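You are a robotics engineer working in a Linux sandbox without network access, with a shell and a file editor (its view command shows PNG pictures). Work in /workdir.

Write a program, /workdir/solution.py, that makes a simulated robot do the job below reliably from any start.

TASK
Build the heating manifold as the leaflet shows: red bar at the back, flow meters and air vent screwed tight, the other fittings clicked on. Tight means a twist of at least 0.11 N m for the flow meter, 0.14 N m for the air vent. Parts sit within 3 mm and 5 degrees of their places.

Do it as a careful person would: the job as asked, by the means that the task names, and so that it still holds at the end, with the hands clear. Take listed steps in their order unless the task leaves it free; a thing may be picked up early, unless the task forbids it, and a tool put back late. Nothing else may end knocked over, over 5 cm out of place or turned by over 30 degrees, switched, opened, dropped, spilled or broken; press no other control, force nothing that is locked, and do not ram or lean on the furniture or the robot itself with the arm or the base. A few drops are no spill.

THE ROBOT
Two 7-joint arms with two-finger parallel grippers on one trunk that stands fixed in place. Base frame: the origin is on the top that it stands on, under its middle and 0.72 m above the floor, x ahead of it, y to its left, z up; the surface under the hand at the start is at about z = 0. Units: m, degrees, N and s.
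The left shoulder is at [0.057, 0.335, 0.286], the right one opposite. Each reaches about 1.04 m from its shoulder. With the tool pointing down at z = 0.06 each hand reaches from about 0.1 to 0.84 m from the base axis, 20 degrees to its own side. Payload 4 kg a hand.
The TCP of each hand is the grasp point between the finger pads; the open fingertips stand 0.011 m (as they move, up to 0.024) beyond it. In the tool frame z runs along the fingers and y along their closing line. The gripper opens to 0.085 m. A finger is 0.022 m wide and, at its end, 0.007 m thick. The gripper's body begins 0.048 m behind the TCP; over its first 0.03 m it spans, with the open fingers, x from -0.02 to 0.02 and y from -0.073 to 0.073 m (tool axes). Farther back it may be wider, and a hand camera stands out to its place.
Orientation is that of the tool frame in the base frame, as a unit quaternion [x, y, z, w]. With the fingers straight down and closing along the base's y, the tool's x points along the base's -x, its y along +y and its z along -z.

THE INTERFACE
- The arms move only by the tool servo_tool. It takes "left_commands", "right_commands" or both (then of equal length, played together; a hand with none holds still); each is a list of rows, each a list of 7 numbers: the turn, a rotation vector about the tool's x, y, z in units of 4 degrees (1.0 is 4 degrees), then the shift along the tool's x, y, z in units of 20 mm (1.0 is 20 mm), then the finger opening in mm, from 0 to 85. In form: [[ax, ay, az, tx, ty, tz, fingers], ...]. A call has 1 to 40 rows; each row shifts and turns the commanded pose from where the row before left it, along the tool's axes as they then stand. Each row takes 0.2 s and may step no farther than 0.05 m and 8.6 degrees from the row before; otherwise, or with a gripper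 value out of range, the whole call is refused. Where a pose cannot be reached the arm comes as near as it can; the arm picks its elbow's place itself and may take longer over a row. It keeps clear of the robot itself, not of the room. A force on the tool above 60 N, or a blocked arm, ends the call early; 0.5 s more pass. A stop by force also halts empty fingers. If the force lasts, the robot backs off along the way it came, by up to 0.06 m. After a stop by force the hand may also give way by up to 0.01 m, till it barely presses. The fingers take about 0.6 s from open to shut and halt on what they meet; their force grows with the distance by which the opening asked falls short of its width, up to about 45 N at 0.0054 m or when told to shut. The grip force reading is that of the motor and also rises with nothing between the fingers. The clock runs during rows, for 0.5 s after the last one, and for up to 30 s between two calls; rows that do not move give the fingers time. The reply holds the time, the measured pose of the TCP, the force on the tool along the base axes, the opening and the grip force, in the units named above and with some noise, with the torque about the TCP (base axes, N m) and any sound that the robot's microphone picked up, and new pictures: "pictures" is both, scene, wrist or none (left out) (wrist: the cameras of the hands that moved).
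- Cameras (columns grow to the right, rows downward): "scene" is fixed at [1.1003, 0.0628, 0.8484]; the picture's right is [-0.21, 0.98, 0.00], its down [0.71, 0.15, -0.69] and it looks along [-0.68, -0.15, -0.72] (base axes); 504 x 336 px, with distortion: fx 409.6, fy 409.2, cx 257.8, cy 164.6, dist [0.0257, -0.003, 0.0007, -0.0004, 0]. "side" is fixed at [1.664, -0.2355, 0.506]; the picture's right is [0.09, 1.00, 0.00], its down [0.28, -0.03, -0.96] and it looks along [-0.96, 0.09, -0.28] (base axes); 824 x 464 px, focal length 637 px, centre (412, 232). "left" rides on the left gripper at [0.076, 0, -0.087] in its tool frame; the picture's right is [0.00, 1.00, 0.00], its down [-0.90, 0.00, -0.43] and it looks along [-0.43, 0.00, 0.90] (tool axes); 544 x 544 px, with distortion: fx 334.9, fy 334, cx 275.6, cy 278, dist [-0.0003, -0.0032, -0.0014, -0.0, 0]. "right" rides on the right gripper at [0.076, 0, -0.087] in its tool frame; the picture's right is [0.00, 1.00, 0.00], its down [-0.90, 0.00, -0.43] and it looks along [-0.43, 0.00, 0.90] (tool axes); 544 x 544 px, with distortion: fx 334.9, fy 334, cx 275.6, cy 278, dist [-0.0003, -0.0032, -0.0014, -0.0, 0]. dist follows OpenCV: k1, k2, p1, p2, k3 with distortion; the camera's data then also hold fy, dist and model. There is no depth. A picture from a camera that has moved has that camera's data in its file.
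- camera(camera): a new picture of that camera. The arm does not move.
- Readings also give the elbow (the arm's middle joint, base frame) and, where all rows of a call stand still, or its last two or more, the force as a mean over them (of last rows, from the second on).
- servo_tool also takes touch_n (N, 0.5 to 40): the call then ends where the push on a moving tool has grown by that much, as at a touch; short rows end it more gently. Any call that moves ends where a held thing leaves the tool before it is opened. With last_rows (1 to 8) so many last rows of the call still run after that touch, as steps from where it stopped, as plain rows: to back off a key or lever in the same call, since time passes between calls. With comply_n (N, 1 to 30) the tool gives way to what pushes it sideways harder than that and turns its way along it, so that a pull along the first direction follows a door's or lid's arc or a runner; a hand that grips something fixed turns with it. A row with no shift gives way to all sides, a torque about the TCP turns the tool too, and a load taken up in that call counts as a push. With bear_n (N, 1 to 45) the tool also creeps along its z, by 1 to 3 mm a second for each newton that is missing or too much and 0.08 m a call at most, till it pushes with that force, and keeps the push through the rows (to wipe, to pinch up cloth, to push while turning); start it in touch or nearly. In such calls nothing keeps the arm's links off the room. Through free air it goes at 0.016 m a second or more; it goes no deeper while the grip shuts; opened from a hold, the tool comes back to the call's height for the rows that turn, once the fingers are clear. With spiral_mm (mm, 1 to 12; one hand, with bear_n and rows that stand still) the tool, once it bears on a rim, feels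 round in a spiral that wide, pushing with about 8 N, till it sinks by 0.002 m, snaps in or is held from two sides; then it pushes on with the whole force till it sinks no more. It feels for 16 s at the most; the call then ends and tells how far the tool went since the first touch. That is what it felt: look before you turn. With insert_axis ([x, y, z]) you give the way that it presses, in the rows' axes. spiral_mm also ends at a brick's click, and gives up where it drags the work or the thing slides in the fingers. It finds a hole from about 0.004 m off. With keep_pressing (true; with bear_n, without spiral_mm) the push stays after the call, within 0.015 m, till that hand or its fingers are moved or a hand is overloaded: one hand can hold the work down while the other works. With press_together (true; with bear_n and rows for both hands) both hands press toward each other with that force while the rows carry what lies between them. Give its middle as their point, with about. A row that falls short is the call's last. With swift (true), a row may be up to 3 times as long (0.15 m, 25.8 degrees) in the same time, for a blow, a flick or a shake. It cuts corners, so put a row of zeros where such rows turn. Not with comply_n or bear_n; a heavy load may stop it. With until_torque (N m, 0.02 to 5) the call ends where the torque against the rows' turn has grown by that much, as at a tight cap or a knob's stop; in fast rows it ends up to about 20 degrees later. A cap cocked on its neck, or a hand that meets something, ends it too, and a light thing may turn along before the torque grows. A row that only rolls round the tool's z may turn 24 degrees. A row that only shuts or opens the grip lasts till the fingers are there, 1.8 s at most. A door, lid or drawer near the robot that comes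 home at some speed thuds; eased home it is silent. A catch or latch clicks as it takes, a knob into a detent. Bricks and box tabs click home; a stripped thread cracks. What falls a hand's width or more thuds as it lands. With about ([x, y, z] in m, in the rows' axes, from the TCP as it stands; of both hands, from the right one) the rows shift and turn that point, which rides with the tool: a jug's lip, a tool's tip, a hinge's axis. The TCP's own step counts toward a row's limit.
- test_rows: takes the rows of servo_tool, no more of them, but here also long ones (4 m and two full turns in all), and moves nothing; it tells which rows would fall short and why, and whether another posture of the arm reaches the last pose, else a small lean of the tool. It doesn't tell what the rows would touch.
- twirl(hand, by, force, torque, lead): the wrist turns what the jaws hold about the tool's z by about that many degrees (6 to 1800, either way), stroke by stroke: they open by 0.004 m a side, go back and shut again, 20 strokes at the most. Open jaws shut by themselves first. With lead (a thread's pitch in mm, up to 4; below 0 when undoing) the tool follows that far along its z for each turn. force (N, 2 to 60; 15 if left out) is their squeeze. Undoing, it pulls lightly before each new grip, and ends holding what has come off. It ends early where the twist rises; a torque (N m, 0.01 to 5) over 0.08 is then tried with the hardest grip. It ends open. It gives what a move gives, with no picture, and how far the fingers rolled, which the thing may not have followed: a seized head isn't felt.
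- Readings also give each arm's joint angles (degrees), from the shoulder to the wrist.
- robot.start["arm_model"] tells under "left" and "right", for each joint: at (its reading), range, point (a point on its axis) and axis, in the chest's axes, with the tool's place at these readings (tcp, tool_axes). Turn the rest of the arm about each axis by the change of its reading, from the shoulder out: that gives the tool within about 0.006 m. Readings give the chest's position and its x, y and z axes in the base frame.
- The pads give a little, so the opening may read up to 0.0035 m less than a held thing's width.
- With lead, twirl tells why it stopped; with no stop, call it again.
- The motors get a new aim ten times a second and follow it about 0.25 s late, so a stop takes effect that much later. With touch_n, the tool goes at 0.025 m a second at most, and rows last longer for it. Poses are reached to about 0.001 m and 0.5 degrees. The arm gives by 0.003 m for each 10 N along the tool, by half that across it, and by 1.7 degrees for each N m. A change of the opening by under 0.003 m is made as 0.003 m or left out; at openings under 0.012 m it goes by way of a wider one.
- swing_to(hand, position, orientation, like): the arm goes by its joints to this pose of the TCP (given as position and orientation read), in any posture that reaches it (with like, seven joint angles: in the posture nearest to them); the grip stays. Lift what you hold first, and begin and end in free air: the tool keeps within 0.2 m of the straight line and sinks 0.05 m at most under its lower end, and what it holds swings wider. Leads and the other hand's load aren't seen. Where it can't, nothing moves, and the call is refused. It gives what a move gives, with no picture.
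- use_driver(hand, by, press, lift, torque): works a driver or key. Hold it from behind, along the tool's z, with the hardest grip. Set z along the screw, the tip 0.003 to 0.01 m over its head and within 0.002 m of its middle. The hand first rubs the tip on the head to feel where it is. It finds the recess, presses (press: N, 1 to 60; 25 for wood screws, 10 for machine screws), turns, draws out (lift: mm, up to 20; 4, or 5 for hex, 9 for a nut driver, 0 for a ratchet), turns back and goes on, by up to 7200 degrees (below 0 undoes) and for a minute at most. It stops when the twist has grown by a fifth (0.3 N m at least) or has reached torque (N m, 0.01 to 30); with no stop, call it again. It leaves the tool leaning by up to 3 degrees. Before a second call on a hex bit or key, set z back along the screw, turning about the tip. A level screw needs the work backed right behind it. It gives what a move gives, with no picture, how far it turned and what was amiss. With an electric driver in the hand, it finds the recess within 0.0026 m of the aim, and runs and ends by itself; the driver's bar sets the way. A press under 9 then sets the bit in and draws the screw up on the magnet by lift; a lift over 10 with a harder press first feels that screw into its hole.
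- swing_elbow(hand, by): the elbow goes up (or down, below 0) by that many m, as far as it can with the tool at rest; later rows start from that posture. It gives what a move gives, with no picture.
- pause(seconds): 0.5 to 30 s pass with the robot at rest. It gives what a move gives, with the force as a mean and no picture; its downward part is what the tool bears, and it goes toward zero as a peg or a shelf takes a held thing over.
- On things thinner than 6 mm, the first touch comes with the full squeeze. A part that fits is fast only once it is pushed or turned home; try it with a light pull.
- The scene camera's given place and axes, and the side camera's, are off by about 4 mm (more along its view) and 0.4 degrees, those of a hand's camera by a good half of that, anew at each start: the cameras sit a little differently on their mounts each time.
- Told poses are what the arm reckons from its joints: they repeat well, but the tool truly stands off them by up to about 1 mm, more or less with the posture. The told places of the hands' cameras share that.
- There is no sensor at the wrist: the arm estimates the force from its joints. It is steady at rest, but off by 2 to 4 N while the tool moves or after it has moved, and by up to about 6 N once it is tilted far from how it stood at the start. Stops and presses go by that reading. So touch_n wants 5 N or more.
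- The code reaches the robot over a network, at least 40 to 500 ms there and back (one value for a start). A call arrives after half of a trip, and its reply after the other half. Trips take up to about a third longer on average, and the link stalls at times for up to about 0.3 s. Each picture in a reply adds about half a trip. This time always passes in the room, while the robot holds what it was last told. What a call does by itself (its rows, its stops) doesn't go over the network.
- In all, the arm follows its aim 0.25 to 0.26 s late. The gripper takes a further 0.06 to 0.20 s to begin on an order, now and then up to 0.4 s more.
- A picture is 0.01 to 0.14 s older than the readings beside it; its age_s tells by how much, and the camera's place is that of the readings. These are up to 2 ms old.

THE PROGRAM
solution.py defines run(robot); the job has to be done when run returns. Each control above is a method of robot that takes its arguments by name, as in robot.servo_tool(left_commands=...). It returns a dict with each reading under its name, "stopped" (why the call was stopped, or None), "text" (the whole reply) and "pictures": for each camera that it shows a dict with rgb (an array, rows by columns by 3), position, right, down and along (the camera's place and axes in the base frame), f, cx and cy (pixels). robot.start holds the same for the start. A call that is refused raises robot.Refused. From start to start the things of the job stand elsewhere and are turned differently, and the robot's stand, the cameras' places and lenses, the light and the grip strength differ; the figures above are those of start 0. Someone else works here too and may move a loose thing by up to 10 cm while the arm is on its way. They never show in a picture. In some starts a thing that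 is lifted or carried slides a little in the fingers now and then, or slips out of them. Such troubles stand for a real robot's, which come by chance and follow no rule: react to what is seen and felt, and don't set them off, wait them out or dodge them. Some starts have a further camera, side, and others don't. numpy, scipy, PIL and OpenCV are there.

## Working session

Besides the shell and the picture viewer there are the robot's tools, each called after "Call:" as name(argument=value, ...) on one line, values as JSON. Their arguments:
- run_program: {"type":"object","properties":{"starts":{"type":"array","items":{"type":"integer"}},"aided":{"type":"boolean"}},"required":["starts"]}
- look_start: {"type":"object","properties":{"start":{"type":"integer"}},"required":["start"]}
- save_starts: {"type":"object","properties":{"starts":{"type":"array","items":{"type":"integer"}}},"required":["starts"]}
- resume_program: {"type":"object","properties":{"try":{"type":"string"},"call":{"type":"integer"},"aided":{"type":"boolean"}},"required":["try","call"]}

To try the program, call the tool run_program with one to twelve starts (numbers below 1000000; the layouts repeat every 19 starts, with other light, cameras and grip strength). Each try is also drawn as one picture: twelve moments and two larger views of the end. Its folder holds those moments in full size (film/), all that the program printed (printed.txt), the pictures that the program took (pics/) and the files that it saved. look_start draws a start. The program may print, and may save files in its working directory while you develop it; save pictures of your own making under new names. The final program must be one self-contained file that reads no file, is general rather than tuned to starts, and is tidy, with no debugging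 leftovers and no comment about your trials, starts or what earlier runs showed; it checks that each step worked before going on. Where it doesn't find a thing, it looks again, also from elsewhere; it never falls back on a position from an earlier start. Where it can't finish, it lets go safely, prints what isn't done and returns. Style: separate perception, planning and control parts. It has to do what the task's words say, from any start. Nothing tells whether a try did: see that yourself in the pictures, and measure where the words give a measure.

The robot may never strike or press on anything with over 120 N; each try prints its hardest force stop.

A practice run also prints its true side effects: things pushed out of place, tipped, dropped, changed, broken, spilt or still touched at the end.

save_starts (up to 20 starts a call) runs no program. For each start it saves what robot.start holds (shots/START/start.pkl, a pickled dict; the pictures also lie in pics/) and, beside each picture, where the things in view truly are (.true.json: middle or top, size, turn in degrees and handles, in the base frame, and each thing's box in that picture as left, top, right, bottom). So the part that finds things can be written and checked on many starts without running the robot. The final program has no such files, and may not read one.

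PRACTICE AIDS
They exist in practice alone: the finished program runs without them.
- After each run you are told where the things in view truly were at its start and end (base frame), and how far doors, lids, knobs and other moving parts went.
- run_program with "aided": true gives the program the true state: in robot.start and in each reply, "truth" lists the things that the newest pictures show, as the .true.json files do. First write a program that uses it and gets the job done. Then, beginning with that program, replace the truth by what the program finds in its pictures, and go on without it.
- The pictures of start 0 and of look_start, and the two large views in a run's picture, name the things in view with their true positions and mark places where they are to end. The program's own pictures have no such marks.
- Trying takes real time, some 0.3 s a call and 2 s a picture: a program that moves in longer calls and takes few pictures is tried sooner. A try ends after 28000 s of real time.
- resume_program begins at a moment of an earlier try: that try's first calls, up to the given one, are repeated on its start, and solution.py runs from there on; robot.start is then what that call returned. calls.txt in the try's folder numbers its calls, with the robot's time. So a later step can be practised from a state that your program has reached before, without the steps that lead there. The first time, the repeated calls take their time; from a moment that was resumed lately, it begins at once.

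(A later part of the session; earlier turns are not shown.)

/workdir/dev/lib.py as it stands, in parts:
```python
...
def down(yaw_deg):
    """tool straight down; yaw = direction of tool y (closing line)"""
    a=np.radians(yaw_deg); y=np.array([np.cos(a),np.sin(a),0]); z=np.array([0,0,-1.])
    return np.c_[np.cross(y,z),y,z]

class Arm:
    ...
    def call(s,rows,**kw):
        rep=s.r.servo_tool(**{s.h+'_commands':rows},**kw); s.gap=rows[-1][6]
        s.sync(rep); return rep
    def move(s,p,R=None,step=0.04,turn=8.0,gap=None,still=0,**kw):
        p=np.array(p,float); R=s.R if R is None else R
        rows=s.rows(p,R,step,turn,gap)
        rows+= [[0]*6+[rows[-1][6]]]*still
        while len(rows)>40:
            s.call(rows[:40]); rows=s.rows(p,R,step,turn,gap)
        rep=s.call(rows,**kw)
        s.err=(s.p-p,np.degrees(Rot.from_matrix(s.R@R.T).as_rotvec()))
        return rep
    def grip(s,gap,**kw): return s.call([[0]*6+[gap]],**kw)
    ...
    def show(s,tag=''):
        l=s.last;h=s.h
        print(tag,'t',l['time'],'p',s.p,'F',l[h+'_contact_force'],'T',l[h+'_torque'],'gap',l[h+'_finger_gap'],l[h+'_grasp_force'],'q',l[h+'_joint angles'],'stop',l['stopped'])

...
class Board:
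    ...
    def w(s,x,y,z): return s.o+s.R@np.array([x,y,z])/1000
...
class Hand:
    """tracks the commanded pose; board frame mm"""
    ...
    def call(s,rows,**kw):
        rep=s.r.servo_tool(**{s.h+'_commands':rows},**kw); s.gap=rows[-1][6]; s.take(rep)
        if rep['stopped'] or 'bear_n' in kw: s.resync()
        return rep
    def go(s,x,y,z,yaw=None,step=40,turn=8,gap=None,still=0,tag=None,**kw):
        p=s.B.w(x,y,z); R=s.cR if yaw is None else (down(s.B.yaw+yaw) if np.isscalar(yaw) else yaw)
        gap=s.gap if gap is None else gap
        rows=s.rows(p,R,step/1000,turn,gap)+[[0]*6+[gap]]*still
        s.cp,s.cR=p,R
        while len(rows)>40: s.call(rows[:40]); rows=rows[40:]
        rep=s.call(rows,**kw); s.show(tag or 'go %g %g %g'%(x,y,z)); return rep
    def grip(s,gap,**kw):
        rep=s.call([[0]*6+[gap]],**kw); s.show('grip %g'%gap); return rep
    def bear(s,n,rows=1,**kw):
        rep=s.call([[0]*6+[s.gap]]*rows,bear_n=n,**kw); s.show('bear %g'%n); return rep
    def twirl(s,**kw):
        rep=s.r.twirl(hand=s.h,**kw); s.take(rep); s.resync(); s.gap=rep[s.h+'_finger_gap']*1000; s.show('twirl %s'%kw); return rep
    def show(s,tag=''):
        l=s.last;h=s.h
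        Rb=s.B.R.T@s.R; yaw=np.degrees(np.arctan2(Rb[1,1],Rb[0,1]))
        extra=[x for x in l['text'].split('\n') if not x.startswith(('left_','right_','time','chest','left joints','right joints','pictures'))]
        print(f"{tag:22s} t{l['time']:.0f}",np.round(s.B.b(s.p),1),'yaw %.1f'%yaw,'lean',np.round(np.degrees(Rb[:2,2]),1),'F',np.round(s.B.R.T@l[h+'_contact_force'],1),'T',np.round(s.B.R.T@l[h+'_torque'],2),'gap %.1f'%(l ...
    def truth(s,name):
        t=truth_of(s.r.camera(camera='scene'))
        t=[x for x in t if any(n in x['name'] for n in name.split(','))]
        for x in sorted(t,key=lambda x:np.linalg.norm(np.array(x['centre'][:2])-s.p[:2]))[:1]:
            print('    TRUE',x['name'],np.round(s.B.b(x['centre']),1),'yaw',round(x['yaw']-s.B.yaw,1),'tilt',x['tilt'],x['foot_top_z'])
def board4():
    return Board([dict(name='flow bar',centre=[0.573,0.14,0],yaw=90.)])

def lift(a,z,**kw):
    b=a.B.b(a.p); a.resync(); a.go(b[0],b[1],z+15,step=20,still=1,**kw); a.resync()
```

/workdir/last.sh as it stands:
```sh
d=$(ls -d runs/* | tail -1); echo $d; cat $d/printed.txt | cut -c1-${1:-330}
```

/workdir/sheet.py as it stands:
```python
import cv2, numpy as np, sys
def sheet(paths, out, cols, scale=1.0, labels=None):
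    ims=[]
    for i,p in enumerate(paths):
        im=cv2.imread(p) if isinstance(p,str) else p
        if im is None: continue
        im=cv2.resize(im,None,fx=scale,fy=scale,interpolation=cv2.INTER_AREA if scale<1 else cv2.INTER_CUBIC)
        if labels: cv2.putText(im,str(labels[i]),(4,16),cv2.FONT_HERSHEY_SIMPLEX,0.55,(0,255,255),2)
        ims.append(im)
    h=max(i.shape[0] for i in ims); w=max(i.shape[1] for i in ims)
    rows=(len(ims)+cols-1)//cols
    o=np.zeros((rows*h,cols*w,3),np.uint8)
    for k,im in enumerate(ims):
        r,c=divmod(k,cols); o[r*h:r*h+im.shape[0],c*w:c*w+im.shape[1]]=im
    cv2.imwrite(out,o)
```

```bash
cd /workdir; sh last.sh 500 | head -12
```

```text
runs/010_start4
                       t192 [-75.2  42.7 139.2] yaw 97.4 lean [ 0.7 -0.1] F [-1.5 -0.8  1. ] T [ 0.15 -0.23 -0.02] gap 22.4 0.0 q7 35.0 taken
twirl {'by': 90, 'force': 45, 'torque': 0.15, 'lead': 1.5} t204 [-75.1  42.7 139.1] yaw 95.6 lean [ 0.7 -0.1] F [-0.6 -0.   0.8] T [-0.03 -0.04  0.03] gap 22.4 0.0 q7 36.5 fingers rolled: 2.0 | strokes: 2 | stopped: the twist at the wrist rose to the torque asked for
    TRUE flow meter [-74.2  42.  113. ] yaw 3.0 tilt 0 [0.081, 0.145]
twirl {'by': 90, 'force': 45, 'torque': 0.18, 'lead': 1.5} t217 [-74.8  42.9 139.1] yaw 90.5 lean [ 0.7 -0.1] F [-0.2 -0.1  0.8] T [-0.05 -0.14  0.06] gap 22.4 0.0 q7 40.7 fingers rolled: 2.0 | strokes: 2 | stopped: the twist at the wrist rose to the torque asked for
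    TRUE flow meter [-74.2  42.  113. ] yaw 2.0 tilt 0 [0.081, 0.145]
twirl {'by': 90, 'force': 45, 'torque': 0.21, 'lead': 1.5} t228 [-74.3  42.6 139.3] yaw 81.1 lean [ 0.6 -0.1] F [ 0.  -1.1  1.6] T [ 0.13 -0.06  0.02] gap 22.4 0.1 q7 48.6 fingers rolled: 2.0 | strokes: 2 | stopped: the twist at the wrist rose to the torque asked for
    TRUE flow meter [-74.2  42.  113. ] yaw 1.0 tilt 0 [0.081, 0.145]
twirl {'by': 90, 'force': 45, 'torque': 0.25, 'lead': 1.5} t240 [-73.9  42.6 139.1] yaw 72.9 lean [ 0.6 -0.3] F [ 0.7 -0.9 -0.2] T [ 0.05  0.17 -0.01] gap 22.4 0.0 q7 55.3 fingers rolled: 2.0 | strokes: 2 | stopped: the twist at the wrist rose to the torque asked for
    TRUE flow meter [-74.2  42.  113. ] yaw 3.0 tilt 0 [0.081, 0.145]
twirl {'by': 90, 'force': 45, 'torque': 0.3, 'lead': 1.5} t254 [-74.2  42.3 138.9] yaw 50.2 lean [ 0.2 -0.3] F [0.3 1.  0.7] T [-0.16  0.05  0.04] gap 22.4 0.2 q7 74.2 fingers rolled: 17.0 | strokes: 2 | stopped: the twist at the wrist rose to the torque asked for
    TRUE flow meter [-75.2  42.  113. ] yaw 2.0 tilt 0 [0.081, 0.145]
```

```bash
cd /workdir; cat > dev/e6.py <<'E'
def quiet(a,*args,**kw):
    sh=a.show; a.show=lambda t='':None; a.go(*args,**kw); a.show=sh
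def carry(a,name,src,zg,foot,gap,dst,top,yaw=-90,zt=190):
    print('==',name)
    b=a.B.b(a.p); quiet(a,b[0],b[1],zt+20)
    quiet(a,*src,zt,yaw,gap=gap); quiet(a,*src,zg+45,still=2,pictures='wrist'); quiet(a,*src,zg,step=10,still=2)
    a.grip(0); quiet(a,*src,zt,step=15,still=2,pictures='wrist'); quiet(a,*dst,zt,step=30)
    quiet(a,*dst,top+zg-foot+10,step=15,still=3,pictures='wrist')
    a.go(*dst,top+zg-foot-25,step=2,touch_n=6); a.truth(name)
def click(a,name,gap):
    for f in (12,18,24,30,36,42):
        if 'heard' in a.bear(f,3)['text']: break
    a.truth(name); a.grip(gap); lift(a,170,pictures='wrist'); a.truth(name)
def run(robot):
    B=board4(); L=Hand(robot,'left',B); R=Hand(robot,'right',B)
    L.go(-74,42,210,0); L.go(-74,42,210,-90)
    carry(L,'meter',(279.3,-28),70,20,45,(145,42),93,zt=215)
    L.twirl(by=1500,force=20,torque=0.2,lead=1.5); L.twirl(by=90,force=20,torque=0.2,lead=1.5)
    lift(L,215,pictures='wrist'); L.go(145,42,230,-90)
    carry(L,'actuator',(-268.2,42),60,18,56,(75,-42),92,zt=215); click(L,'actuator',52)
    carry(L,'thermo',(221.8,-125),54,20,56,(-150,-42),93,zt=215); click(L,'thermo',52)
    quiet(L,300,-100,300)
    carry(R,'handle',(-288,-195),46,18,36,(-190,42),100,zt=170); click(R,'handle',30)
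E
cat dev/lib.py dev/e6.py > solution.py
```

```text
(no output)
```

Call:
resume_program(try="runs/009_start4", call=66, aided=true)

```text
start 4: the program ran to its end; ended at 339 s after 77 calls; force stops 0; side effects: none; picture: runs/011_start4/film.png
truly, at the start (base frame, m): flow bar middle [0.573, 0.14, 0.056], turned 90.0 degrees; return bar middle [0.645, 0.14, 0.056], turned 90.0 degrees; bar clamp middle [0.56, -0.1, 0.031], turned 90.0 degrees; bar clamp middle [0.56, -0.148, 0.031], turned 90.0 degrees; bar clamp middle [0.56, -0.196, 0.031], turned 90.0 degrees; bar clamp middle [0.56, -0.244, 0.031], turned 90.0 degrees; flow meter middle [0.405, 0.39, 0.052], turned 90.0 degrees; valve actuator middle [0.403, -0.095, 0.044], turned 90.0 degrees; flow meter middle [0.405, 0.452, 0.052], turned 90.0 degrees; valve actuator middle [0.403, -0.17, 0.044], turned 90.0 degrees; flow meter middle [0.405, 0.514, 0.052], turned 90.0 degrees; valve actuator middle [0.478, -0.095, 0.044], turned 90.0 degrees; flow meter middle [0.473, 0.39, 0.052], turned 90.0 degrees; valve actuator middle [0.478, -0.17, 0.044], turned 90.0 degrees; dial thermometer middle [0.57, 0.395, 0.033], turned 90.0 degrees; red valve handle middle [0.64, -0.115, 0.028], turned 90.0 degrees
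truly, at the end (base frame, m): flow bar middle [0.407, 0.135, 0.072], turned 87.0 degrees; return bar middle [0.486, 0.14, 0.066], turned 90.0 degrees; bar clamp middle [0.415, 0.263, 0.09], turned 87.0 degrees; bar clamp middle [0.56, -0.148, 0.031], turned 90.0 degrees; bar clamp middle [0.56, -0.196, 0.031], turned 90.0 degrees; bar clamp middle [0.56, -0.244, 0.031], turned 90.0 degrees; flow meter middle [0.405, 0.39, 0.052], turned 90.0 degrees; valve actuator middle [0.403, -0.095, 0.044], turned 90.0 degrees; flow meter middle [0.405, 0.452, 0.052], turned 90.0 degrees; valve actuator middle [0.403, -0.17, 0.044], turned 90.0 degrees; flow meter middle [0.405, 0.514, 0.052], turned 90.0 degrees; valve actuator middle [0.478, -0.095, 0.044], turned 90.0 degrees; flow meter middle [0.404, 0.09, 0.116], turned 91.0 degrees; valve actuator middle [0.478, -0.17, 0.044], turned 90.0 degrees; dial thermometer middle [0.57, 0.395, 0.033], turned 90.0 degrees; red valve handle middle [0.586, -0.093, 0.028], turned 92.0 degrees
n [-0.1 -0.4] F [-0.9 -0.6  0.7] T [ 0.09 -0.16  0.1 ] gap 0.0 36.0 q7 174.6 left hand out of reach, approached as far as the arm can: row 1 (row 1: the arm would meet the robot's body; short by 0.0 m and 0.0 degrees)
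    TRUE dial thermometer [ 222.8 -125.    33. ] yaw 0.0 tilt 0 [0.02, 0.046]
grip 52                t302 [-331.3   51.1  204.1] yaw -88.5 lean [-0.1 -0.4] F [-0.9 -0.5  0.7] T [ 0.07 -0.16  0.1 ] gap 52.4 0.0 q7 174.6 
go -331.3 51.1 185     t303 [-331.3   51.1  204.1] yaw -88.5 lean [-0.1 -0.4] F [-1.  -0.5  0.6] T [ 0.07 -0.15  0.09] gap 52.4 0.0 q7 174.6 left hand out of reach, approached as far as the arm can: row 1 (row 1: the arm would meet the other arm; short by 0.019 m and 0.0 degrees)
    TRUE dial thermometer [ 222.8 -125.    33. ] yaw 0.0 tilt 0 [0.02, 0.046]
== handle
grip 0                 t315 [-288.8 -194.9   45.8] yaw -89.8 lean [-0.1 -0.1] F [ 0.4 -0.1  0.3] T [0.09 0.19 0.18] gap 0.0 31.4 q7 84.4 
go -190 42 103         t326 [-191.2   41.8  120.1] yaw -89.8 lean [0.8 0. ] F [-1.4 -0.7  0.2] T [-0.01 -0.03  0.07] gap 0.0 31.9 q7 66.1 stopped in row 13 (right hand): TOUCH (hand on the other arm); 
    TRUE red valve handle [-265.2 -141.    28. ] yaw 2.0 tilt 0 [0.018, 0.038]
bear 12                t328 [-191.2   38.1  118.9] yaw -89.7 lean [ 0.6 -0.5] F [-3.8 -3.4 12. ] T [-0.07 -0.01  0.13] gap 0.0 31.7 q7 66.2 
bear 18                t329 [-191.3   35.6  117. ] yaw -89.7 lean [ 0.7 -0.9] F [-4.6 -6.1 17.2] T [-0.12  0.1   0.24] gap 0.0 31.7 q7 66.2 
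bear 24                t330 [-194.6   37.6  111.1] yaw -89.9 lean [ 0.  -0.2] F [-10.   -3.3  17. ] T [0.21 0.32 0.17] gap 0.0 31.9 q7 66.1 
bear 30                t331 [-189.9   38.6   96.8] yaw -89.7 lean [ 0.1 -0.2] F [-1.8 -3.2 10.1] T [0.03 0.03 0.16] gap 0.0 32.1 q7 66.4 
bear 36                t333 [-191.    38.5   93.5] yaw -89.7 lean [ 0.2 -0.2] F [-7.9  0.8 33.5] T [0.42 0.36 0.14] gap 0.0 32.1 q7 66.6 
bear 42                t334 [-191.    38.5   93.4] yaw -89.7 lean [ 0.1 -0.1] F [-9.5  2.8 42. ] T [0.49 0.44 0.15] gap 0.0 32.0 q7 66.6 
    TRUE red valve handle [-265.2 -141.    28. ] yaw 2.0 tilt 0 [0.018, 0.038]
grip 30                t337 [-185.7   37.   101.4] yaw -89.4 lean [ 0.7 -0.4] F [ 4.5 -1.6  5.4] T [0.11 0.08 0.08] gap 31.7 0.0 q7 66.2 
go -185.7 37 185       t339 [-189.6   43.7  153.6] yaw -89.2 lean [-0.7 -0.4] F [-0.6  3.1 -3. ] T [-0.34  0.52  0.3 ] gap 29.9 0.1 q7 61.9 
    TRUE red valve handle [-265.2 -141.    28. ] yaw 2.0 tilt 0 [0.018, 0.038]
```

```bash
cd /workdir; sh last.sh 260 | head -36
```

```text
runs/011_start4
go -74 42 210          t209 [-74.3  41.7 210. ] yaw 0.2 lean [-0.1 -0.3] F [ 0.1 -0.6  0.6] T [-0.03 -0.07 -0.22] gap 22.4 0.0 q7 123.5 
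go -74 42 210          t212 [-74.1  41.3 209.4] yaw -89.8 lean [0.1 0.1] F [ 0.4 -0.9  0.6] T [ 0.05  0.09 -0.07] gap 22.4 0.1 q7 175.5 
== meter
grip 0                 t224 [20.6 23.1 83.8] yaw -89.6 lean [-0.1 -0.1] F [ 0.6 -0.9  0.9] T [-0.16  0.1   0.19] gap 38.1 18.8 q7 175.6 
go 145 42 118          t236 [-114.2   93.   132.3] yaw -89.6 lean [-0.2 -0. ] F [-0.4 -1.5  0.7] T [ 0.17 -0.12  0.15] gap 38.7 15.8 q7 158.8 
    TRUE flow meter [-74.2  41.  113. ] yaw 4.0 tilt 0 [0.081, 0.145]
twirl {'by': 1500, 'force': 20, 'torque': 0.2, 'lead': 1.5} t238 [-114.3   92.9  132.6] yaw -89.6 lean [-0.2 -0. ] F [-0.4 -1.5  0.6] T [ 0.16 -0.12  0.15] gap 38.7 15.7 q7 158.8 fingers rolled: 0.0 | strokes: 0 | stopped: the jaws are shut, and hold nothing
twirl {'by': 90, 'force': 20, 'torque': 0.2, 'lead': 1.5} t240 [-114.3   92.9  132.6] yaw -89.6 lean [-0.2 -0. ] F [-0.4 -1.5  0.8] T [ 0.16 -0.11  0.14] gap 38.7 15.6 q7 158.8 fingers rolled: 0.0 | strokes: 0 | stopped: the jaws are shut, and hold nothing
go -114.3 92.9 230     t242 [-114.4   93.3  230.3] yaw -89.6 lean [-0.2 -0.1] F [-0.   0.6 -1.5] T [-0.18  0.05 -0.06] gap 39.2 0.0 q7 163.0 
go 145 42 230          t244 [ 84.2  54.8 230.8] yaw -89.7 lean [ 0.1 -0.2] F [-2.5  0.3  0.4] T [-0.15 -0.28 -0.03] gap 39.2 0.1 q7 175.3 left hand out of reach, approached as far as the arm can: row 6 (row 6: joint 6, 7 at its end (1 is at the shoulder); shor
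== actuator
grip 0                 t252 [-329.8   53.6  212.3] yaw -89.6 lean [ 0.  -0.2] F [-0.5 -0.2 -0.5] T [ 0.   -0.06  0.06] gap 0.0 26.4 q7 175.1 
go 75 -42 109          t262 [-78.8  -2.7 128.4] yaw -89.1 lean [-0.2 -0.4] F [-0.3  0.4  1.7] T [-0.2  -0.13  0.11] gap 0.0 27.3 q7 175.1 
    TRUE valve actuator [-267.2  -33.    44. ] yaw 0.0 tilt 0 [0.018, 0.07]
bear 12                t264 [-78.8  -2.3 116.8] yaw -89.1 lean [-0.2 -0.4] F [-0.2  0.2  0.6] T [-0.15 -0.11  0.14] gap 0.0 27.8 q7 174.9 
bear 18                t265 [-78.9  -4.6 111.2] yaw -89.0 lean [-0.3  0.2] F [ 0.7 -1.8 13.8] T [ 0.61 -0.1   0.04] gap 0.0 27.1 q7 175.7 
bear 24                t266 [-79.   -5.4 109.4] yaw -89.0 lean [-0.4  0.7] F [ 1.3 -5.4 20.7] T [1.   0.07 0.18] gap 0.0 26.7 q7 176.3 
bear 30                t268 [-79.3  -6.6 106.3] yaw -89.1 lean [-0.6  1.2] F [ 1.9 -6.7 26.8] T [1.19 0.13 0.1 ] gap 0.0 26.4 q7 176.9 
bear 36                t269 [-79.6  -7.6 103.5] yaw -89.0 lean [-0.7  1.8] F [ 3.2 -8.9 32.3] T [ 1.54  0.04 -0.02] gap 0.0 27.0 q7 177.6 
bear 42                t270 [-79.6  -8.7 100.8] yaw -88.7 lean [-0.8  2.4] F [  3.6 -11.3  37.9] T [ 1.97  0.09 -0.02] gap 0.0 27.1 q7 177.8 
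    TRUE valve actuator [-267.2  -33.    44. ] yaw 0.0 tilt 0 [0.018, 0.07]
grip 52                t272 [-79.6  -7.2  90.4] yaw -89.2 lean [-0.7  1.7] F [ 1.1 -8.2 19.4] T [ 1.39 -0.01  0.02] gap 54.3 0.1 q7 177.2 heard: pop
go -79.6 -7.2 185      t274 [-80.3   0.9 174.8] yaw -89.4 lean [-0.1 -0.4] F [ 0.1 -0.9  1.2] T [ 0.02  0.01 -0.05] gap 51.9 0.0 q7 175.5 
    TRUE valve actuator [-267.2  -33.    44. ] yaw 0.0 tilt 0 [0.018, 0.07]
== thermo
grip 0                 t283 [-68.6  -7.8  77.3] yaw -88.7 lean [-0.6  1. ] F [  0.3 -10.3  11.6] T [ 1.27 -0.01  0.14] gap 0.0 35.8 q7 176.5 
go -150 -42 102        t294 [-331.2   51.1  210.7] yaw -88.5 lean [-0.1 -0.4] F [ 0.1 -0.7  0.6] T [ 0.16 -0.06  0.21] gap 0.0 36.1 q7 174.4 
    TRUE dial thermometer [ 222.8 -125.    33. ] yaw 0.0 tilt 0 [0.02, 0.046]
bear 12                t296 [-331.2   51.   210.3] yaw -88.5 lean [-0.1 -0.4] F [-0.5 -1.2 -0.4] T [ 0.   -0.12  0.  ] gap 0.0 36.1 q7 174.7 left hand out of reach, approached as far as the arm can: row 1 (row 1: the arm would meet the robot's body; short by 0
bear 18                t296 [-331.3   51.2  208.5] yaw -88.5 lean [-0.1 -0.4] F [-0.7 -1.3  0.2] T [ 0.09 -0.19  0.12] gap 0.0 36.3 q7 174.6 left hand out of reach, approached as far as the arm can: row 1 (row 1: the arm would meet the robot's body; short by 0
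bear 24                t298 [-331.3   51.   207.6] yaw -88.5 lean [-0.1 -0.4] F [-1.  -0.8  0.5] T [ 0.2  -0.21  0.03] gap 0.0 36.0 q7 174.8 left hand out of reach, approached as far as the arm can: row 1 (row 1: the arm would meet the robot's body; short by 0
bear 30                t298 [-331.2   51.   206.3] yaw -88.5 lean [-0.1 -0.4] F [-1.1 -0.4  0.7] T [ 0.13 -0.28  0.11] gap 0.0 35.6 q7 174.8 left hand out of reach, approached as far as the arm can: row 1 (row 1: the arm would meet the robot's body; short by 0
bear 36                t299 [-331.4   50.9  205.2] yaw -88.5 lean [-0.1 -0.4] F [-1.3 -0.5  0.7] T [ 0.11 -0.23  0.16] gap 0.0 35.5 q7 174.7 left hand out of reach, approached as far as the arm can: row 1 (row 1: the arm would meet the robot's body; short by 0
bear 42                t300 [-331.3   51.1  204.1] yaw -88.5 lean [-0.1 -0.4] F [-0.9 -0.6  0.7] T [ 0.09 -0.16  0.1 ] gap 0.0 36.0 q7 174.6 left hand out of reach, approached as far as the arm can: row 1 (row 1: the arm would meet the robot's body; short by 0
    TRUE dial thermometer [ 222.8 -125.    33. ] yaw 0.0 tilt 0 [0.02, 0.046]
```

```bash
cd /workdir; python3 - <<'E'
s=open('dev/lib.py').read()
s=s.replace("""        rep=s.call(rows,**kw); s.show(tag or""","""        rep=s.call(rows,**kw)
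        if 'out of reach' in rep['text']: print(rep['text'][-400:]); raise SystemExit
        s.show(tag or""")
open('dev/lib.py','w').write(s)
s=open('dev/e6.py').read()
s=s.replace("L.go(-74,42,210,0); L.go(-74,42,210,-90)","L.go(-74,42,210,180); L.go(-74,42,210,-90)")
s=s.replace("L.go(145,42,230,-90)","L.r.swing_to(hand='left',position=list(B.w(145,42,240)),orientation=list(Rot.from_matrix(down(0)).as_quat()),like=[0,30,30,90,-15,70,-50]); L.cp,L.cR=B.w(145,42,240),down(0)")
open('dev/e6.py','w').write(s)
E
cat dev/lib.py dev/e6.py > solution.py
```

```text
(no output)
```

Call:
resume_program(try="runs/009_start4", call=66, aided=true)

```text
start 4: the program ran to its end; ended at 336 s after 72 calls; force stops 0; side effects: none; picture: runs/012_start4/film.png
truly, at the start (base frame, m): flow bar middle [0.573, 0.14, 0.056], turned 90.0 degrees; return bar middle [0.645, 0.14, 0.056], turned 90.0 degrees; bar clamp middle [0.56, -0.1, 0.031], turned 90.0 degrees; bar clamp middle [0.56, -0.148, 0.031], turned 90.0 degrees; bar clamp middle [0.56, -0.196, 0.031], turned 90.0 degrees; bar clamp middle [0.56, -0.244, 0.031], turned 90.0 degrees; flow meter middle [0.405, 0.39, 0.052], turned 90.0 degrees; valve actuator middle [0.403, -0.095, 0.044], turned 90.0 degrees; flow meter middle [0.405, 0.452, 0.052], turned 90.0 degrees; valve actuator middle [0.403, -0.17, 0.044], turned 90.0 degrees; flow meter middle [0.405, 0.514, 0.052], turned 90.0 degrees; valve actuator middle [0.478, -0.095, 0.044], turned 90.0 degrees; flow meter middle [0.473, 0.39, 0.052], turned 90.0 degrees; valve actuator middle [0.478, -0.17, 0.044], turned 90.0 degrees; dial thermometer middle [0.57, 0.395, 0.033], turned 90.0 degrees; red valve handle middle [0.64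, -0.115, 0.028], turned 90.0 degrees
truly, at the end (base frame, m): flow bar middle [0.403, 0.141, 0.066], turned 90.0 degrees; return bar middle [0.488, 0.139, 0.066], turned 90.0 degrees; bar clamp middle [0.403, 0.284, 0.076], turned 90.0 degrees; bar clamp middle [0.56, -0.148, 0.031], turned 90.0 degrees; bar clamp middle [0.56, -0.196, 0.031], turned 90.0 degrees; bar clamp middle [0.56, -0.244, 0.031], turned 90.0 degrees; flow meter middle [0.405, 0.39, 0.052], turned 90.0 degrees; valve actuator middle [0.487, 0.247, 0.106], turned 90.0 degrees; flow meter middle [0.405, 0.452, 0.052], turned 90.0 degrees; valve actuator middle [0.403, -0.17, 0.044], turned 90.0 degrees; flow meter middle [0.405, 0.514, 0.052], turned 90.0 degrees; valve actuator middle [0.478, -0.095, 0.044], turned 90.0 degrees; flow meter middle [0.404, 0.098, 0.113], turned 94.0 degrees; valve actuator middle [0.478, -0.17, 0.044], turned 90.0 degrees; dial thermometer middle [0.488, 0.022, 0.095], turned 90.0 degrees; red valve handle middle [0.404, -0.018, 0.1], turned 90.0 degrees
  TRUE dial thermometer [-150.2  -43.   104. ] yaw 0.0 tilt 0 [0.091, 0.117]
bear 12                t296 [-149.9  -41.9  123.7] yaw -90.2 lean [ 0.2 -0. ] F [ 0.2  0.3 10.1] T [-0.07 -0.31  0.15] gap 40.0 44.5 q7 -114.1 
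bear 18                t297 [-149.6  -42.   120.8] yaw -90.2 lean [ 0.2 -0. ] F [ 1.2  1.6 15.3] T [-0.04 -0.38  0.13] gap 40.0 44.5 q7 -114.0 
bear 24                t298 [-149.7  -42.3  119.6] yaw -90.2 lean [ 0.2 -0. ] F [ 2.5  3.7 23.3] T [ 0.03 -0.43  0.14] gap 40.0 45.0 q7 -113.9 
bear 30                t299 [-151.1  -42.6  117.6] yaw -90.3 lean [-0.1 -0.2] F [ 0.7  4.5 26.6] T [ 0.09 -0.26  0.15] gap 40.0 44.7 q7 -113.8 
bear 36                t301 [-153.6  -42.4  112.3] yaw -90.3 lean [-0.3 -0.3] F [-1.6  2.4 29.5] T [ 0.22 -0.29  0.25] gap 40.0 44.5 q7 -113.7 heard: snap
    TRUE dial thermometer [-153.2  -43.    92. ] yaw 0.0 tilt 1 [0.078, 0.105]
grip 52                t303 [-150.5  -42.1  115.2] yaw -90.2 lean [-0.1 -0.2] F [-0.8 -0.8  2.1] T [ 0.07 -0.17  0.01] gap 52.4 0.0 q7 -113.7 
go -150.5 -42.1 185    t305 [-150.4  -41.8  165.1] yaw -90.2 lean [0.4 0.1] F [ 0.  -0.4  1.7] T [-0.02 -0.04 -0.05] gap 52.4 0.1 q7 -115.2 
    TRUE dial thermometer [-150.2  -43.    95. ] yaw 0.0 tilt 1 [0.081, 0.108]
== handle
grip 0                 t318 [-288.2 -195.3   45.3] yaw -90.0 lean [-0.1  0.1] F [0.4 0.  0.5] T [-0.04  0.31  0.03] gap 16.1 45.2 q7 84.7 
go -190 42 103         t328 [-190.2   41.5  126.2] yaw -90.0 lean [0. 0.] F [-0.   0.2  0.7] T [0.07 0.2  0.08] gap 16.1 45.0 q7 65.0 stopped in row 9 (right hand): TOUCH; 
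    TRUE red valve handle [-189.2   41.   109. ] yaw 0.0 tilt 0 [0.099, 0.118]
bear 12                t330 [-190.4   41.2  125.8] yaw -89.8 lean [-0.   0.2] F [-2.7  1.7 11.5] T [0.3  0.35 0.06] gap 16.1 44.7 q7 65.1 
bear 18                t331 [-190.4   41.1  125.7] yaw -89.8 lean [-0.   0.2] F [-3.3  3.  18.3] T [0.37 0.42 0.02] gap 16.1 44.9 q7 65.2 
bear 24                t332 [-190.4   40.9  117.2] yaw -90.0 lean [0. 0.] F [-1.5  0.6  8.3] T [0.22 0.23 0.03] gap 16.1 44.8 q7 65.5 heard: snap
    TRUE red valve handle [-190.2   41.   100. ] yaw 0.0 tilt 0 [0.09, 0.11]
grip 30                t334 [-190.4   40.9  117.2] yaw -90.0 lean [0. 0.] F [ 0.6 -0.9  0.7] T [0.14 0.16 0.02] gap 29.9 0.0 q7 65.4 
go -190.4 40.9 185     t336 [-190.7   41.6  182.3] yaw -90.0 lean [0. 0.] F [-0.5  0.8 -0.5] T [-0.05 -0.01  0.12] gap 29.9 0.2 q7 61.9 
    TRUE red valve handle [-190.2   41.   100. ] yaw 0.0 tilt 0 [0.09, 0.11]
```

```bash
cd /workdir; sh last.sh 260 | head -24
```

```text
runs/012_start4
go -74 42 210          t209 [-74.8  41.6 210.2] yaw -179.5 lean [-0.1  0.1] F [ 0.2 -0.4 -0.6] T [ 0.02 -0.07 -0.16] gap 22.4 0.0 q7 -36.0 
go -74 42 210          t212 [-74.9  41.4 210.1] yaw -89.8 lean [-0.2 -0. ] F [-0.4  0.3  1. ] T [-0.12 -0.08  0.05] gap 22.4 0.0 q7 -118.1 
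== meter
grip 0                 t222 [278.9 -26.5  70.6] yaw -89.8 lean [0. 0.] F [ 0.3 -1.2  2.4] T [-0.1   0.06  0.11] gap 29.9 44.7 q7 -56.2 
go 145 42 118          t232 [145.2  42.8 117.9] yaw -89.8 lean [-0.   0.2] F [0.3 0.5 1.3] T [-0.14 -0.09  0.19] gap 0.0 32.4 q7 -79.1 
    TRUE flow meter [217.8  40.   52. ] yaw 0.0 tilt 0 [0.02, 0.084]
twirl {'by': 1500, 'force': 20, 'torque': 0.2, 'lead': 1.5} t235 [145.1  42.7 118.3] yaw -89.8 lean [0. 0.] F [0.3 0.4 1.3] T [-0.14 -0.1   0.18] gap 0.0 32.4 q7 -79.1 fingers rolled: 0.0 | strokes: 0 | stopped: the jaws are shut, and hold nothing
twirl {'by': 90, 'force': 20, 'torque': 0.2, 'lead': 1.5} t237 [145.2  42.7 118.3] yaw -89.8 lean [0. 0.] F [0.3 0.5 1.3] T [-0.15 -0.1   0.19] gap 0.0 31.9 q7 -79.1 fingers rolled: 0.0 | strokes: 0 | stopped: the jaws are shut, and hold nothing
go 145.2 42.7 230      t239 [145.4  42.2 229.8] yaw -89.8 lean [0.2 0. ] F [1.  0.3 0.3] T [-0.08  0.12 -0.24] gap 0.0 32.2 q7 -86.5 
== actuator
grip 0                 t250 [-267.9   42.1   60.6] yaw -89.8 lean [-0.2 -0. ] F [-0.3 -0.9  0.3] T [ 0.06 -0.1   0.  ] gap 40.0 45.1 q7 -130.5 
go 75 -42 109          t263 [ 75.  -42.2 124.3] yaw -89.8 lean [-0.2 -0. ] F [-0.8  0.3  1.7] T [-0.13 -0.16  0.21] gap 40.0 45.1 q7 -87.9 stopped in row 14 (left hand): TOUCH; 
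    TRUE valve actuator [ 75.8 -43.  108. ] yaw 0.0 tilt 0 [0.081, 0.134]
bear 12                t264 [ 74.8 -42.7 124.2] yaw -89.8 lean [-0.2 -0. ] F [-0.5  2.4 11.5] T [ 0.03 -0.16  0.22] gap 40.0 45.2 q7 -87.8 
bear 18                t265 [ 74.7 -42.7 124.1] yaw -89.8 lean [-0.2 -0.2] F [-0.8  2.6 17. ] T [ 0.01 -0.21  0.25] gap 40.0 44.7 q7 -87.8 
bear 24                t267 [ 74.4 -42.7 123.8] yaw -89.8 lean [-0.2 -0.2] F [-0.4  4.4 23.5] T [ 0.08 -0.21  0.26] gap 40.0 44.5 q7 -87.7 
bear 30                t268 [ 74.4 -42.8 123.8] yaw -89.8 lean [-0.2 -0.2] F [-0.   6.1 29.4] T [ 0.16 -0.21  0.27] gap 40.0 44.6 q7 -87.7 
bear 36                t269 [ 74.5 -42.3 122.9] yaw -89.8 lean [-0.2 -0.1] F [ 0.4  8.6 34.2] T [ 0.24 -0.19  0.23] gap 40.0 44.6 q7 -87.6 heard: snap
    TRUE valve actuator [ 75.8 -43.  106. ] yaw 0.0 tilt 0 [0.08, 0.132]
grip 52                t272 [ 74.7 -41.8 122.9] yaw -89.8 lean [-0.2 -0.1] F [-0.7  0.3  0.4] T [-0.09 -0.13  0.14] gap 52.8 0.1 q7 -87.7 
go 74.7 -41.8 185      t273 [ 74.8 -41.9 169. ] yaw -89.8 lean [-0.2 -0.1] F [-1.1 -0.1  0.4] T [ 0.02 -0.27 -0.13] gap 52.8 0.1 q7 -89.7 
    TRUE valve actuator [ 75.8 -43.  106. ] yaw 0.0 tilt 0 [0.08, 0.132]
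== thermo
```

```bash
cd /workdir; ls runs/012_start4/pics | grep png | tail -22 | tr '\n' ' '; sed -n 67,80p runs/012_start4/calls.txt | tr '\n' ';'; python3 -c "
from sheet import *
import glob
f=[x for x in sorted(glob.glob('runs/012_start4/pics/*[hf]t.png')) if '000' not in x]
print(len(f))
f=f[-16:]
f=[f[i] for i in (0,1,2,3,5,6,9,10,13,14)]
sheet(f,'v/a.png',5,0.7,[x[-13:-8] for x in f])"
```

```text
107_left.png 112_left.png 115_left.png 117_left.png 120_scene.png 126_scene.png 128_left.png 129_scene.png 132_left.png 135_left.png 138_left.png 140_scene.png 146_scene.png 148_left.png 149_scene.png 153_right.png 156_right.png 159_right.png 161_scene.png 165_scene.png 167_right.png 168_scene.png 67 208.6 s servo_tool;68 211.7 s servo_tool;69 212.5 s servo_tool;70 216.0 s servo_tool;71 218.4 s servo_tool;72 220.6 s servo_tool;73 222.3 s servo_tool;74 223.7 s servo_tool;75 225.6 s servo_tool;76 227.9 s servo_tool;77 232.3 s servo_tool;78 232.5 s camera;79 234.7 s twirl;80 236.9 s twirl;17
```

View /workdir/v/a.png

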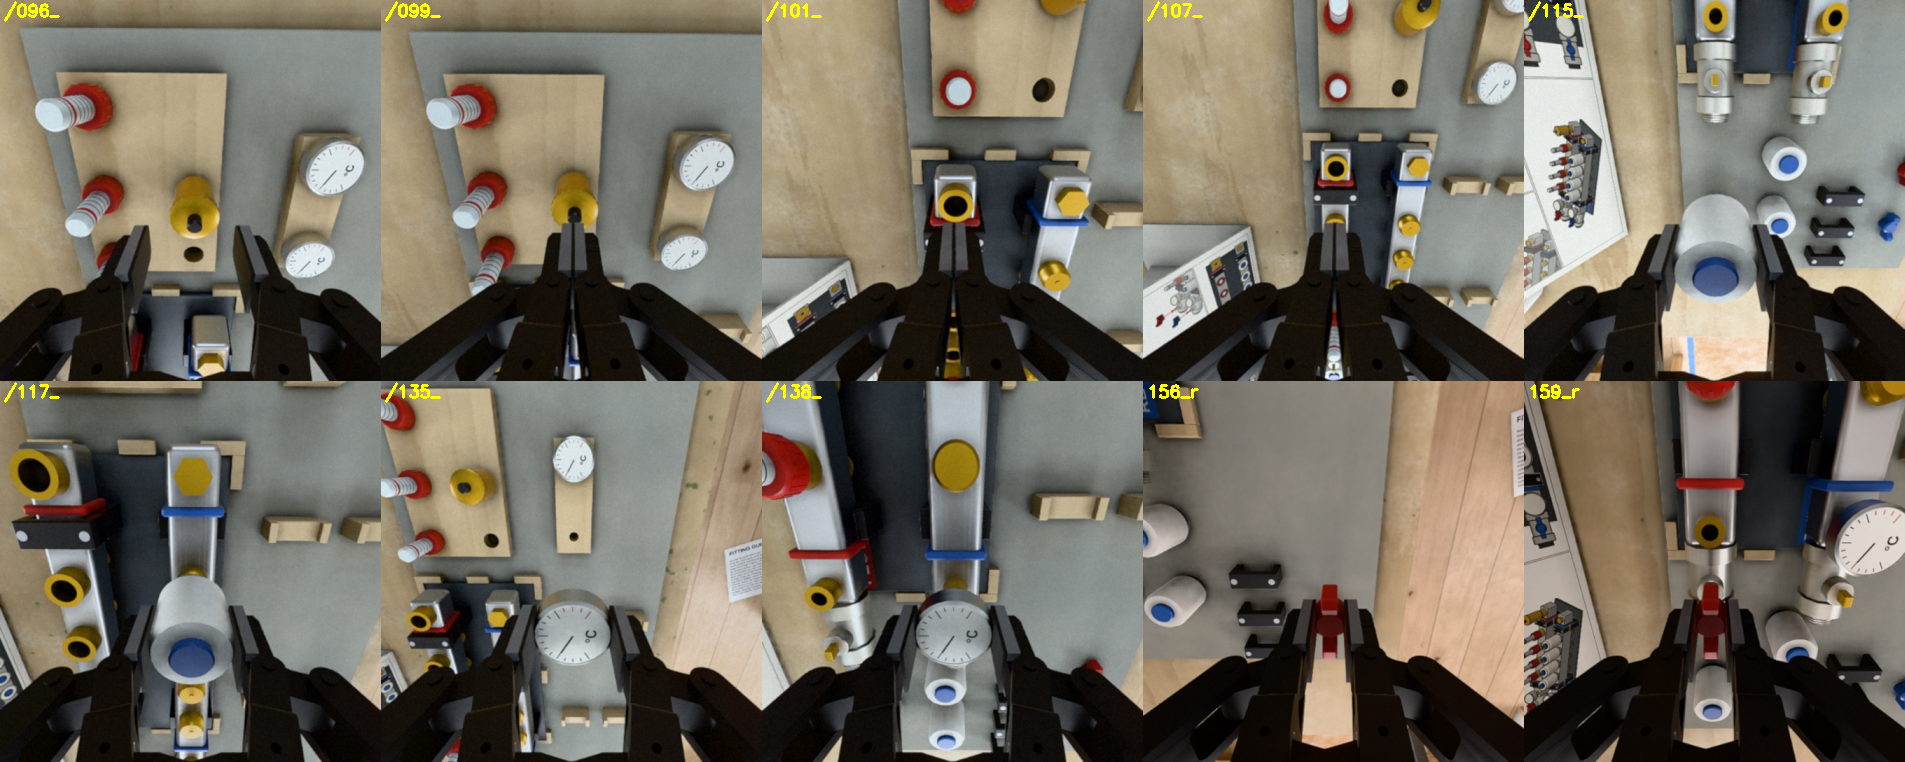

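```bash
cd /workdir; cat > dev/e7.py <<'E'
def run(robot):
    B=board4(); L=Hand(robot,'left',B); L.gap=0
    L.show()
    L.go(279.3,-28,215,step=15,still=2,pictures='wrist')
    for k in range(2):
        if L.last['left_finger_gap']<0.02:
            L.go(279.3,-28,140,gap=45); L.go(279.3,-28,70,step=10,still=2); L.grip(0)
            L.go(279.3,-28,85,step=5,still=2); L.go(279.3,-28,215,step=15,still=2,pictures='wrist')
    L.go(145,42,215,step=30); L.go(145,42,153,step=15,still=2,pictures='wrist')
    L.go(145,42,118,step=2,touch_n=6); L.bear(6,3)
    L.twirl(by=1500,force=20,torque=0.2,lead=1.5); L.twirl(by=90,force=20,torque=0.2,lead=1.5);  L.twirl(by=90,force=20,torque=0.25,lead=1.5); L.twirl(by=90,force=20,torque=0.3,lead=1.5); L.twirl(by=90,force=20,torque=0.4,lead=1.5); L.twirl(by=90,force=45,torque=0.2,lead=1.5); L.twirl(by=90,force=45,torque=0.7,lead=1.5)
E
cat dev/lib.py dev/e7.py > solution.py
```

```text
(no output)
```

Call:
resume_program(try="runs/012_start4", call=73)

```text
start 4: the program ran to its end; ended at 383 s after 12 calls; force stops 0; side effects: none; picture: runs/013_start4/film.png
truly, at the start (base frame, m): flow bar middle [0.573, 0.14, 0.056], turned 90.0 degrees; return bar middle [0.645, 0.14, 0.056], turned 90.0 degrees; bar clamp middle [0.56, -0.1, 0.031], turned 90.0 degrees; bar clamp middle [0.56, -0.148, 0.031], turned 90.0 degrees; bar clamp middle [0.56, -0.196, 0.031], turned 90.0 degrees; bar clamp middle [0.56, -0.244, 0.031], turned 90.0 degrees; flow meter middle [0.405, 0.39, 0.052], turned 90.0 degrees; valve actuator middle [0.403, -0.095, 0.044], turned 90.0 degrees; flow meter middle [0.405, 0.452, 0.052], turned 90.0 degrees; valve actuator middle [0.403, -0.17, 0.044], turned 90.0 degrees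; flow meter middle [0.405, 0.514, 0.052], turned 90.0 degrees; valve actuator middle [0.478, -0.095, 0.044], turned 90.0 degrees; flow meter middle [0.473, 0.39, 0.052], turned 90.0 degrees; valve actuator middle [0.478, -0.17, 0.044], turned 90.0 degrees; dial thermometer middle [0.57, 0.395, 0.033], turned 90.0 degrees; red valve handle middle [0.64, -0.115, 0.028], turned 90.0 degrees
truly, at the end (base frame, m): flow bar middle [0.403, 0.14, 0.066], turned 90.0 degrees; return bar middle [0.488, 0.14, 0.066], turned 90.0 degrees; bar clamp middle [0.403, 0.284, 0.076], turned 90.0 degrees; bar clamp middle [0.56, -0.148, 0.031], turned 90.0 degrees; bar clamp middle [0.56, -0.196, 0.031], turned 90.0 degrees; bar clamp middle [0.56, -0.244, 0.031], turned 90.0 degrees; flow meter middle [0.405, 0.39, 0.052], turned 90.0 degrees; valve actuator middle [0.403, -0.095, 0.044], turned 90.0 degrees; flow meter middle [0.405, 0.452, 0.052], turned 90.0 degrees; valve actuator middle [0.403, -0.17, 0.044], turned 90.0 degrees; flow meter middle [0.405, 0.514, 0.052], turned 90.0 degrees; valve actuator middle [0.478, -0.095, 0.044], turned 90.0 degrees; flow meter middle [0.403, 0.098, 0.113], turned 94.0 degrees; valve actuator middle [0.478, -0.17, 0.044], turned 90.0 degrees; dial thermometer middle [0.57, 0.395, 0.033], turned 90.0 degrees; red valve handle middle [0.64, -0.115, 0.028], turned 90.0 degrees
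8.9 215.1] yaw -89.8 lean [0. 0.] F [ 0.5 -0.7 -0.6] T [-0.    0.07 -0.11] gap 29.9 44.7 q7 -63.2 
go 145 42 215          t227 [144.2  41.1 215.3] yaw -89.8 lean [ 0.1 -0.1] F [-0.1 -0.1  0.5] T [ 0.   -0.12 -0.03] gap 29.9 45.1 q7 -86.4 
go 145 42 153          t229 [144.2  41.2 153.2] yaw -89.8 lean [0. 0.] F [-0.6  0.2 -0.7] T [-0.09 -0.    0.09] gap 29.9 44.8 q7 -82.8 
go 145 42 118          t232 [144.9  41.5 136.3] yaw -89.8 lean [-0.   0.3] F [0.8 0.5 1.1] T [-0.15  0.05  0.12] gap 29.9 45.2 q7 -81.5 stopped in row 11 (left hand): TOUCH; 
bear 6                 t234 [144.9  41.4 136.3] yaw -89.8 lean [0.1 0.4] F [2.7 2.4 6. ] T [-0.11  0.05  0.11] gap 29.9 44.4 q7 -81.5 
twirl {'by': 1500, 'force': 20, 'torque': 0.2, 'lead': 1.5} t300 [145.1  42.9 133.3] yaw -40.0 lean [ 0.  -0.6] F [-0.4  0.3 -0.1] T [-0.06 -0.05 -0.11] gap 44.9 0.0 q7 173.8 fingers rolled: 1030.0 | strokes: 6
twirl {'by': 90, 'force': 20, 'torque': 0.2, 'lead': 1.5} t320 [145.6  42.1 132.8] yaw 28.5 lean [-0.  -0.8] F [-0.9 -0.2 -0.3] T [-0.12 -0.11  0.06] gap 44.9 0.1 q7 120.0 fingers rolled: 31.0 | strokes: 2 | stopped: the twist at the wrist rose to the torque asked for
twirl {'by': 90, 'force': 20, 'torque': 0.25, 'lead': 1.5} t332 [145.4  41.7 132.9] yaw 20.7 lean [-0.  -0.6] F [ 1. -1.  0.] T [0.06 0.13 0.01] gap 44.9 0.1 q7 126.0 fingers rolled: 2.0 | strokes: 2 | stopped: the twist at the wrist rose to the torque asked for
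twirl {'by': 90, 'force': 20, 'torque': 0.3, 'lead': 1.5} t345 [145.2  41.5 132.7] yaw 12.3 lean [ 0.1 -0.6] F [ 0.6 -0.1  0.7] T [-0.24  0.01 -0.04] gap 44.4 0.1 q7 132.6 fingers rolled: 2.0 | strokes: 2 | stopped: the twist at the wrist rose to the torque asked for
twirl {'by': 90, 'force': 20, 'torque': 0.4, 'lead': 1.5} t356 [145.3  41.  132.7] yaw 5.2 lean [ 0.  -0.5] F [-0.4  0.1  2.1] T [-0.17  0.03  0.06] gap 44.9 0.1 q7 138.1 fingers rolled: 2.0 | strokes: 2 | stopped: the twist at the wrist rose to the torque asked for
twirl {'by': 90, 'force': 45, 'torque': 0.2, 'lead': 1.5} t368 [145.3  41.2 132.7] yaw 2.9 lean [ 0.  -0.3] F [-0.3 -0.9  1.3] T [ 0.13 -0.05  0.02] gap 44.9 0.0 q7 139.9 fingers rolled: 1.0 | strokes: 2 | stopped: the twist at the wrist rose to the torque asked for
twirl {'by': 90, 'force': 45, 'torque': 0.7, 'lead': 1.5} t383 [145.4  41.3 132.5] yaw -37.7 lean [-0.2 -0.3] F [ 0.8  1.  -0.1] T [-0.24  0.05  0.01] gap 44.9 0.1 q7 171.4 fingers rolled: 29.0 | strokes: 2 | stopped: the twist at the wrist rose to the torque asked for
```

```bash
cd /workdir; sh last.sh 460 | head -14
```

```text
runs/013_start4
                       t222 [279.  -26.4  70.5] yaw -89.8 lean [0. 0.] F [ 0.3 -1.2  2.4] T [-0.1   0.06  0.11] gap 29.9 44.5 q7 -56.2 
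go 279.3 -28 215       t225 [278.3 -28.9 215.1] yaw -89.8 lean [0. 0.] F [ 0.5 -0.7 -0.6] T [-0.    0.07 -0.11] gap 29.9 44.7 q7 -63.2 
go 145 42 215          t227 [144.2  41.1 215.3] yaw -89.8 lean [ 0.1 -0.1] F [-0.1 -0.1  0.5] T [ 0.   -0.12 -0.03] gap 29.9 45.1 q7 -86.4 
go 145 42 153          t229 [144.2  41.2 153.2] yaw -89.8 lean [0. 0.] F [-0.6  0.2 -0.7] T [-0.09 -0.    0.09] gap 29.9 44.8 q7 -82.8 
go 145 42 118          t232 [144.9  41.5 136.3] yaw -89.8 lean [-0.   0.3] F [0.8 0.5 1.1] T [-0.15  0.05  0.12] gap 29.9 45.2 q7 -81.5 stopped in row 11 (left hand): TOUCH; 
bear 6                 t234 [144.9  41.4 136.3] yaw -89.8 lean [0.1 0.4] F [2.7 2.4 6. ] T [-0.11  0.05  0.11] gap 29.9 44.4 q7 -81.5 
twirl {'by': 1500, 'force': 20, 'torque': 0.2, 'lead': 1.5} t300 [145.1  42.9 133.3] yaw -40.0 lean [ 0.  -0.6] F [-0.4  0.3 -0.1] T [-0.06 -0.05 -0.11] gap 44.9 0.0 q7 173.8 fingers rolled: 1030.0 | strokes: 6
twirl {'by': 90, 'force': 20, 'torque': 0.2, 'lead': 1.5} t320 [145.6  42.1 132.8] yaw 28.5 lean [-0.  -0.8] F [-0.9 -0.2 -0.3] T [-0.12 -0.11  0.06] gap 44.9 0.1 q7 120.0 fingers rolled: 31.0 | strokes: 2 | stopped: the twist at the wrist rose to the torque asked for
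twirl {'by': 90, 'force': 20, 'torque': 0.25, 'lead': 1.5} t332 [145.4  41.7 132.9] yaw 20.7 lean [-0.  -0.6] F [ 1. -1.  0.] T [0.06 0.13 0.01] gap 44.9 0.1 q7 126.0 fingers rolled: 2.0 | strokes: 2 | stopped: the twist at the wrist rose to the torque asked for
twirl {'by': 90, 'force': 20, 'torque': 0.3, 'lead': 1.5} t345 [145.2  41.5 132.7] yaw 12.3 lean [ 0.1 -0.6] F [ 0.6 -0.1  0.7] T [-0.24  0.01 -0.04] gap 44.4 0.1 q7 132.6 fingers rolled: 2.0 | strokes: 2 | stopped: the twist at the wrist rose to the torque asked for
twirl {'by': 90, 'force': 20, 'torque': 0.4, 'lead': 1.5} t356 [145.3  41.  132.7] yaw 5.2 lean [ 0.  -0.5] F [-0.4  0.1  2.1] T [-0.17  0.03  0.06] gap 44.9 0.1 q7 138.1 fingers rolled: 2.0 | strokes: 2 | stopped: the twist at the wrist rose to the torque asked for
twirl {'by': 90, 'force': 45, 'torque': 0.2, 'lead': 1.5} t368 [145.3  41.2 132.7] yaw 2.9 lean [ 0.  -0.3] F [-0.3 -0.9  1.3] T [ 0.13 -0.05  0.02] gap 44.9 0.0 q7 139.9 fingers rolled: 1.0 | strokes: 2 | stopped: the twist at the wrist rose to the torque asked for
twirl {'by': 90, 'force': 45, 'torque': 0.7, 'lead': 1.5} t383 [145.4  41.3 132.5] yaw -37.7 lean [-0.2 -0.3] F [ 0.8  1.  -0.1] T [-0.24  0.05  0.01] gap 44.9 0.1 q7 171.4 fingers rolled: 29.0 | strokes: 2 | stopped: the twist at the wrist rose to the torque asked for
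```

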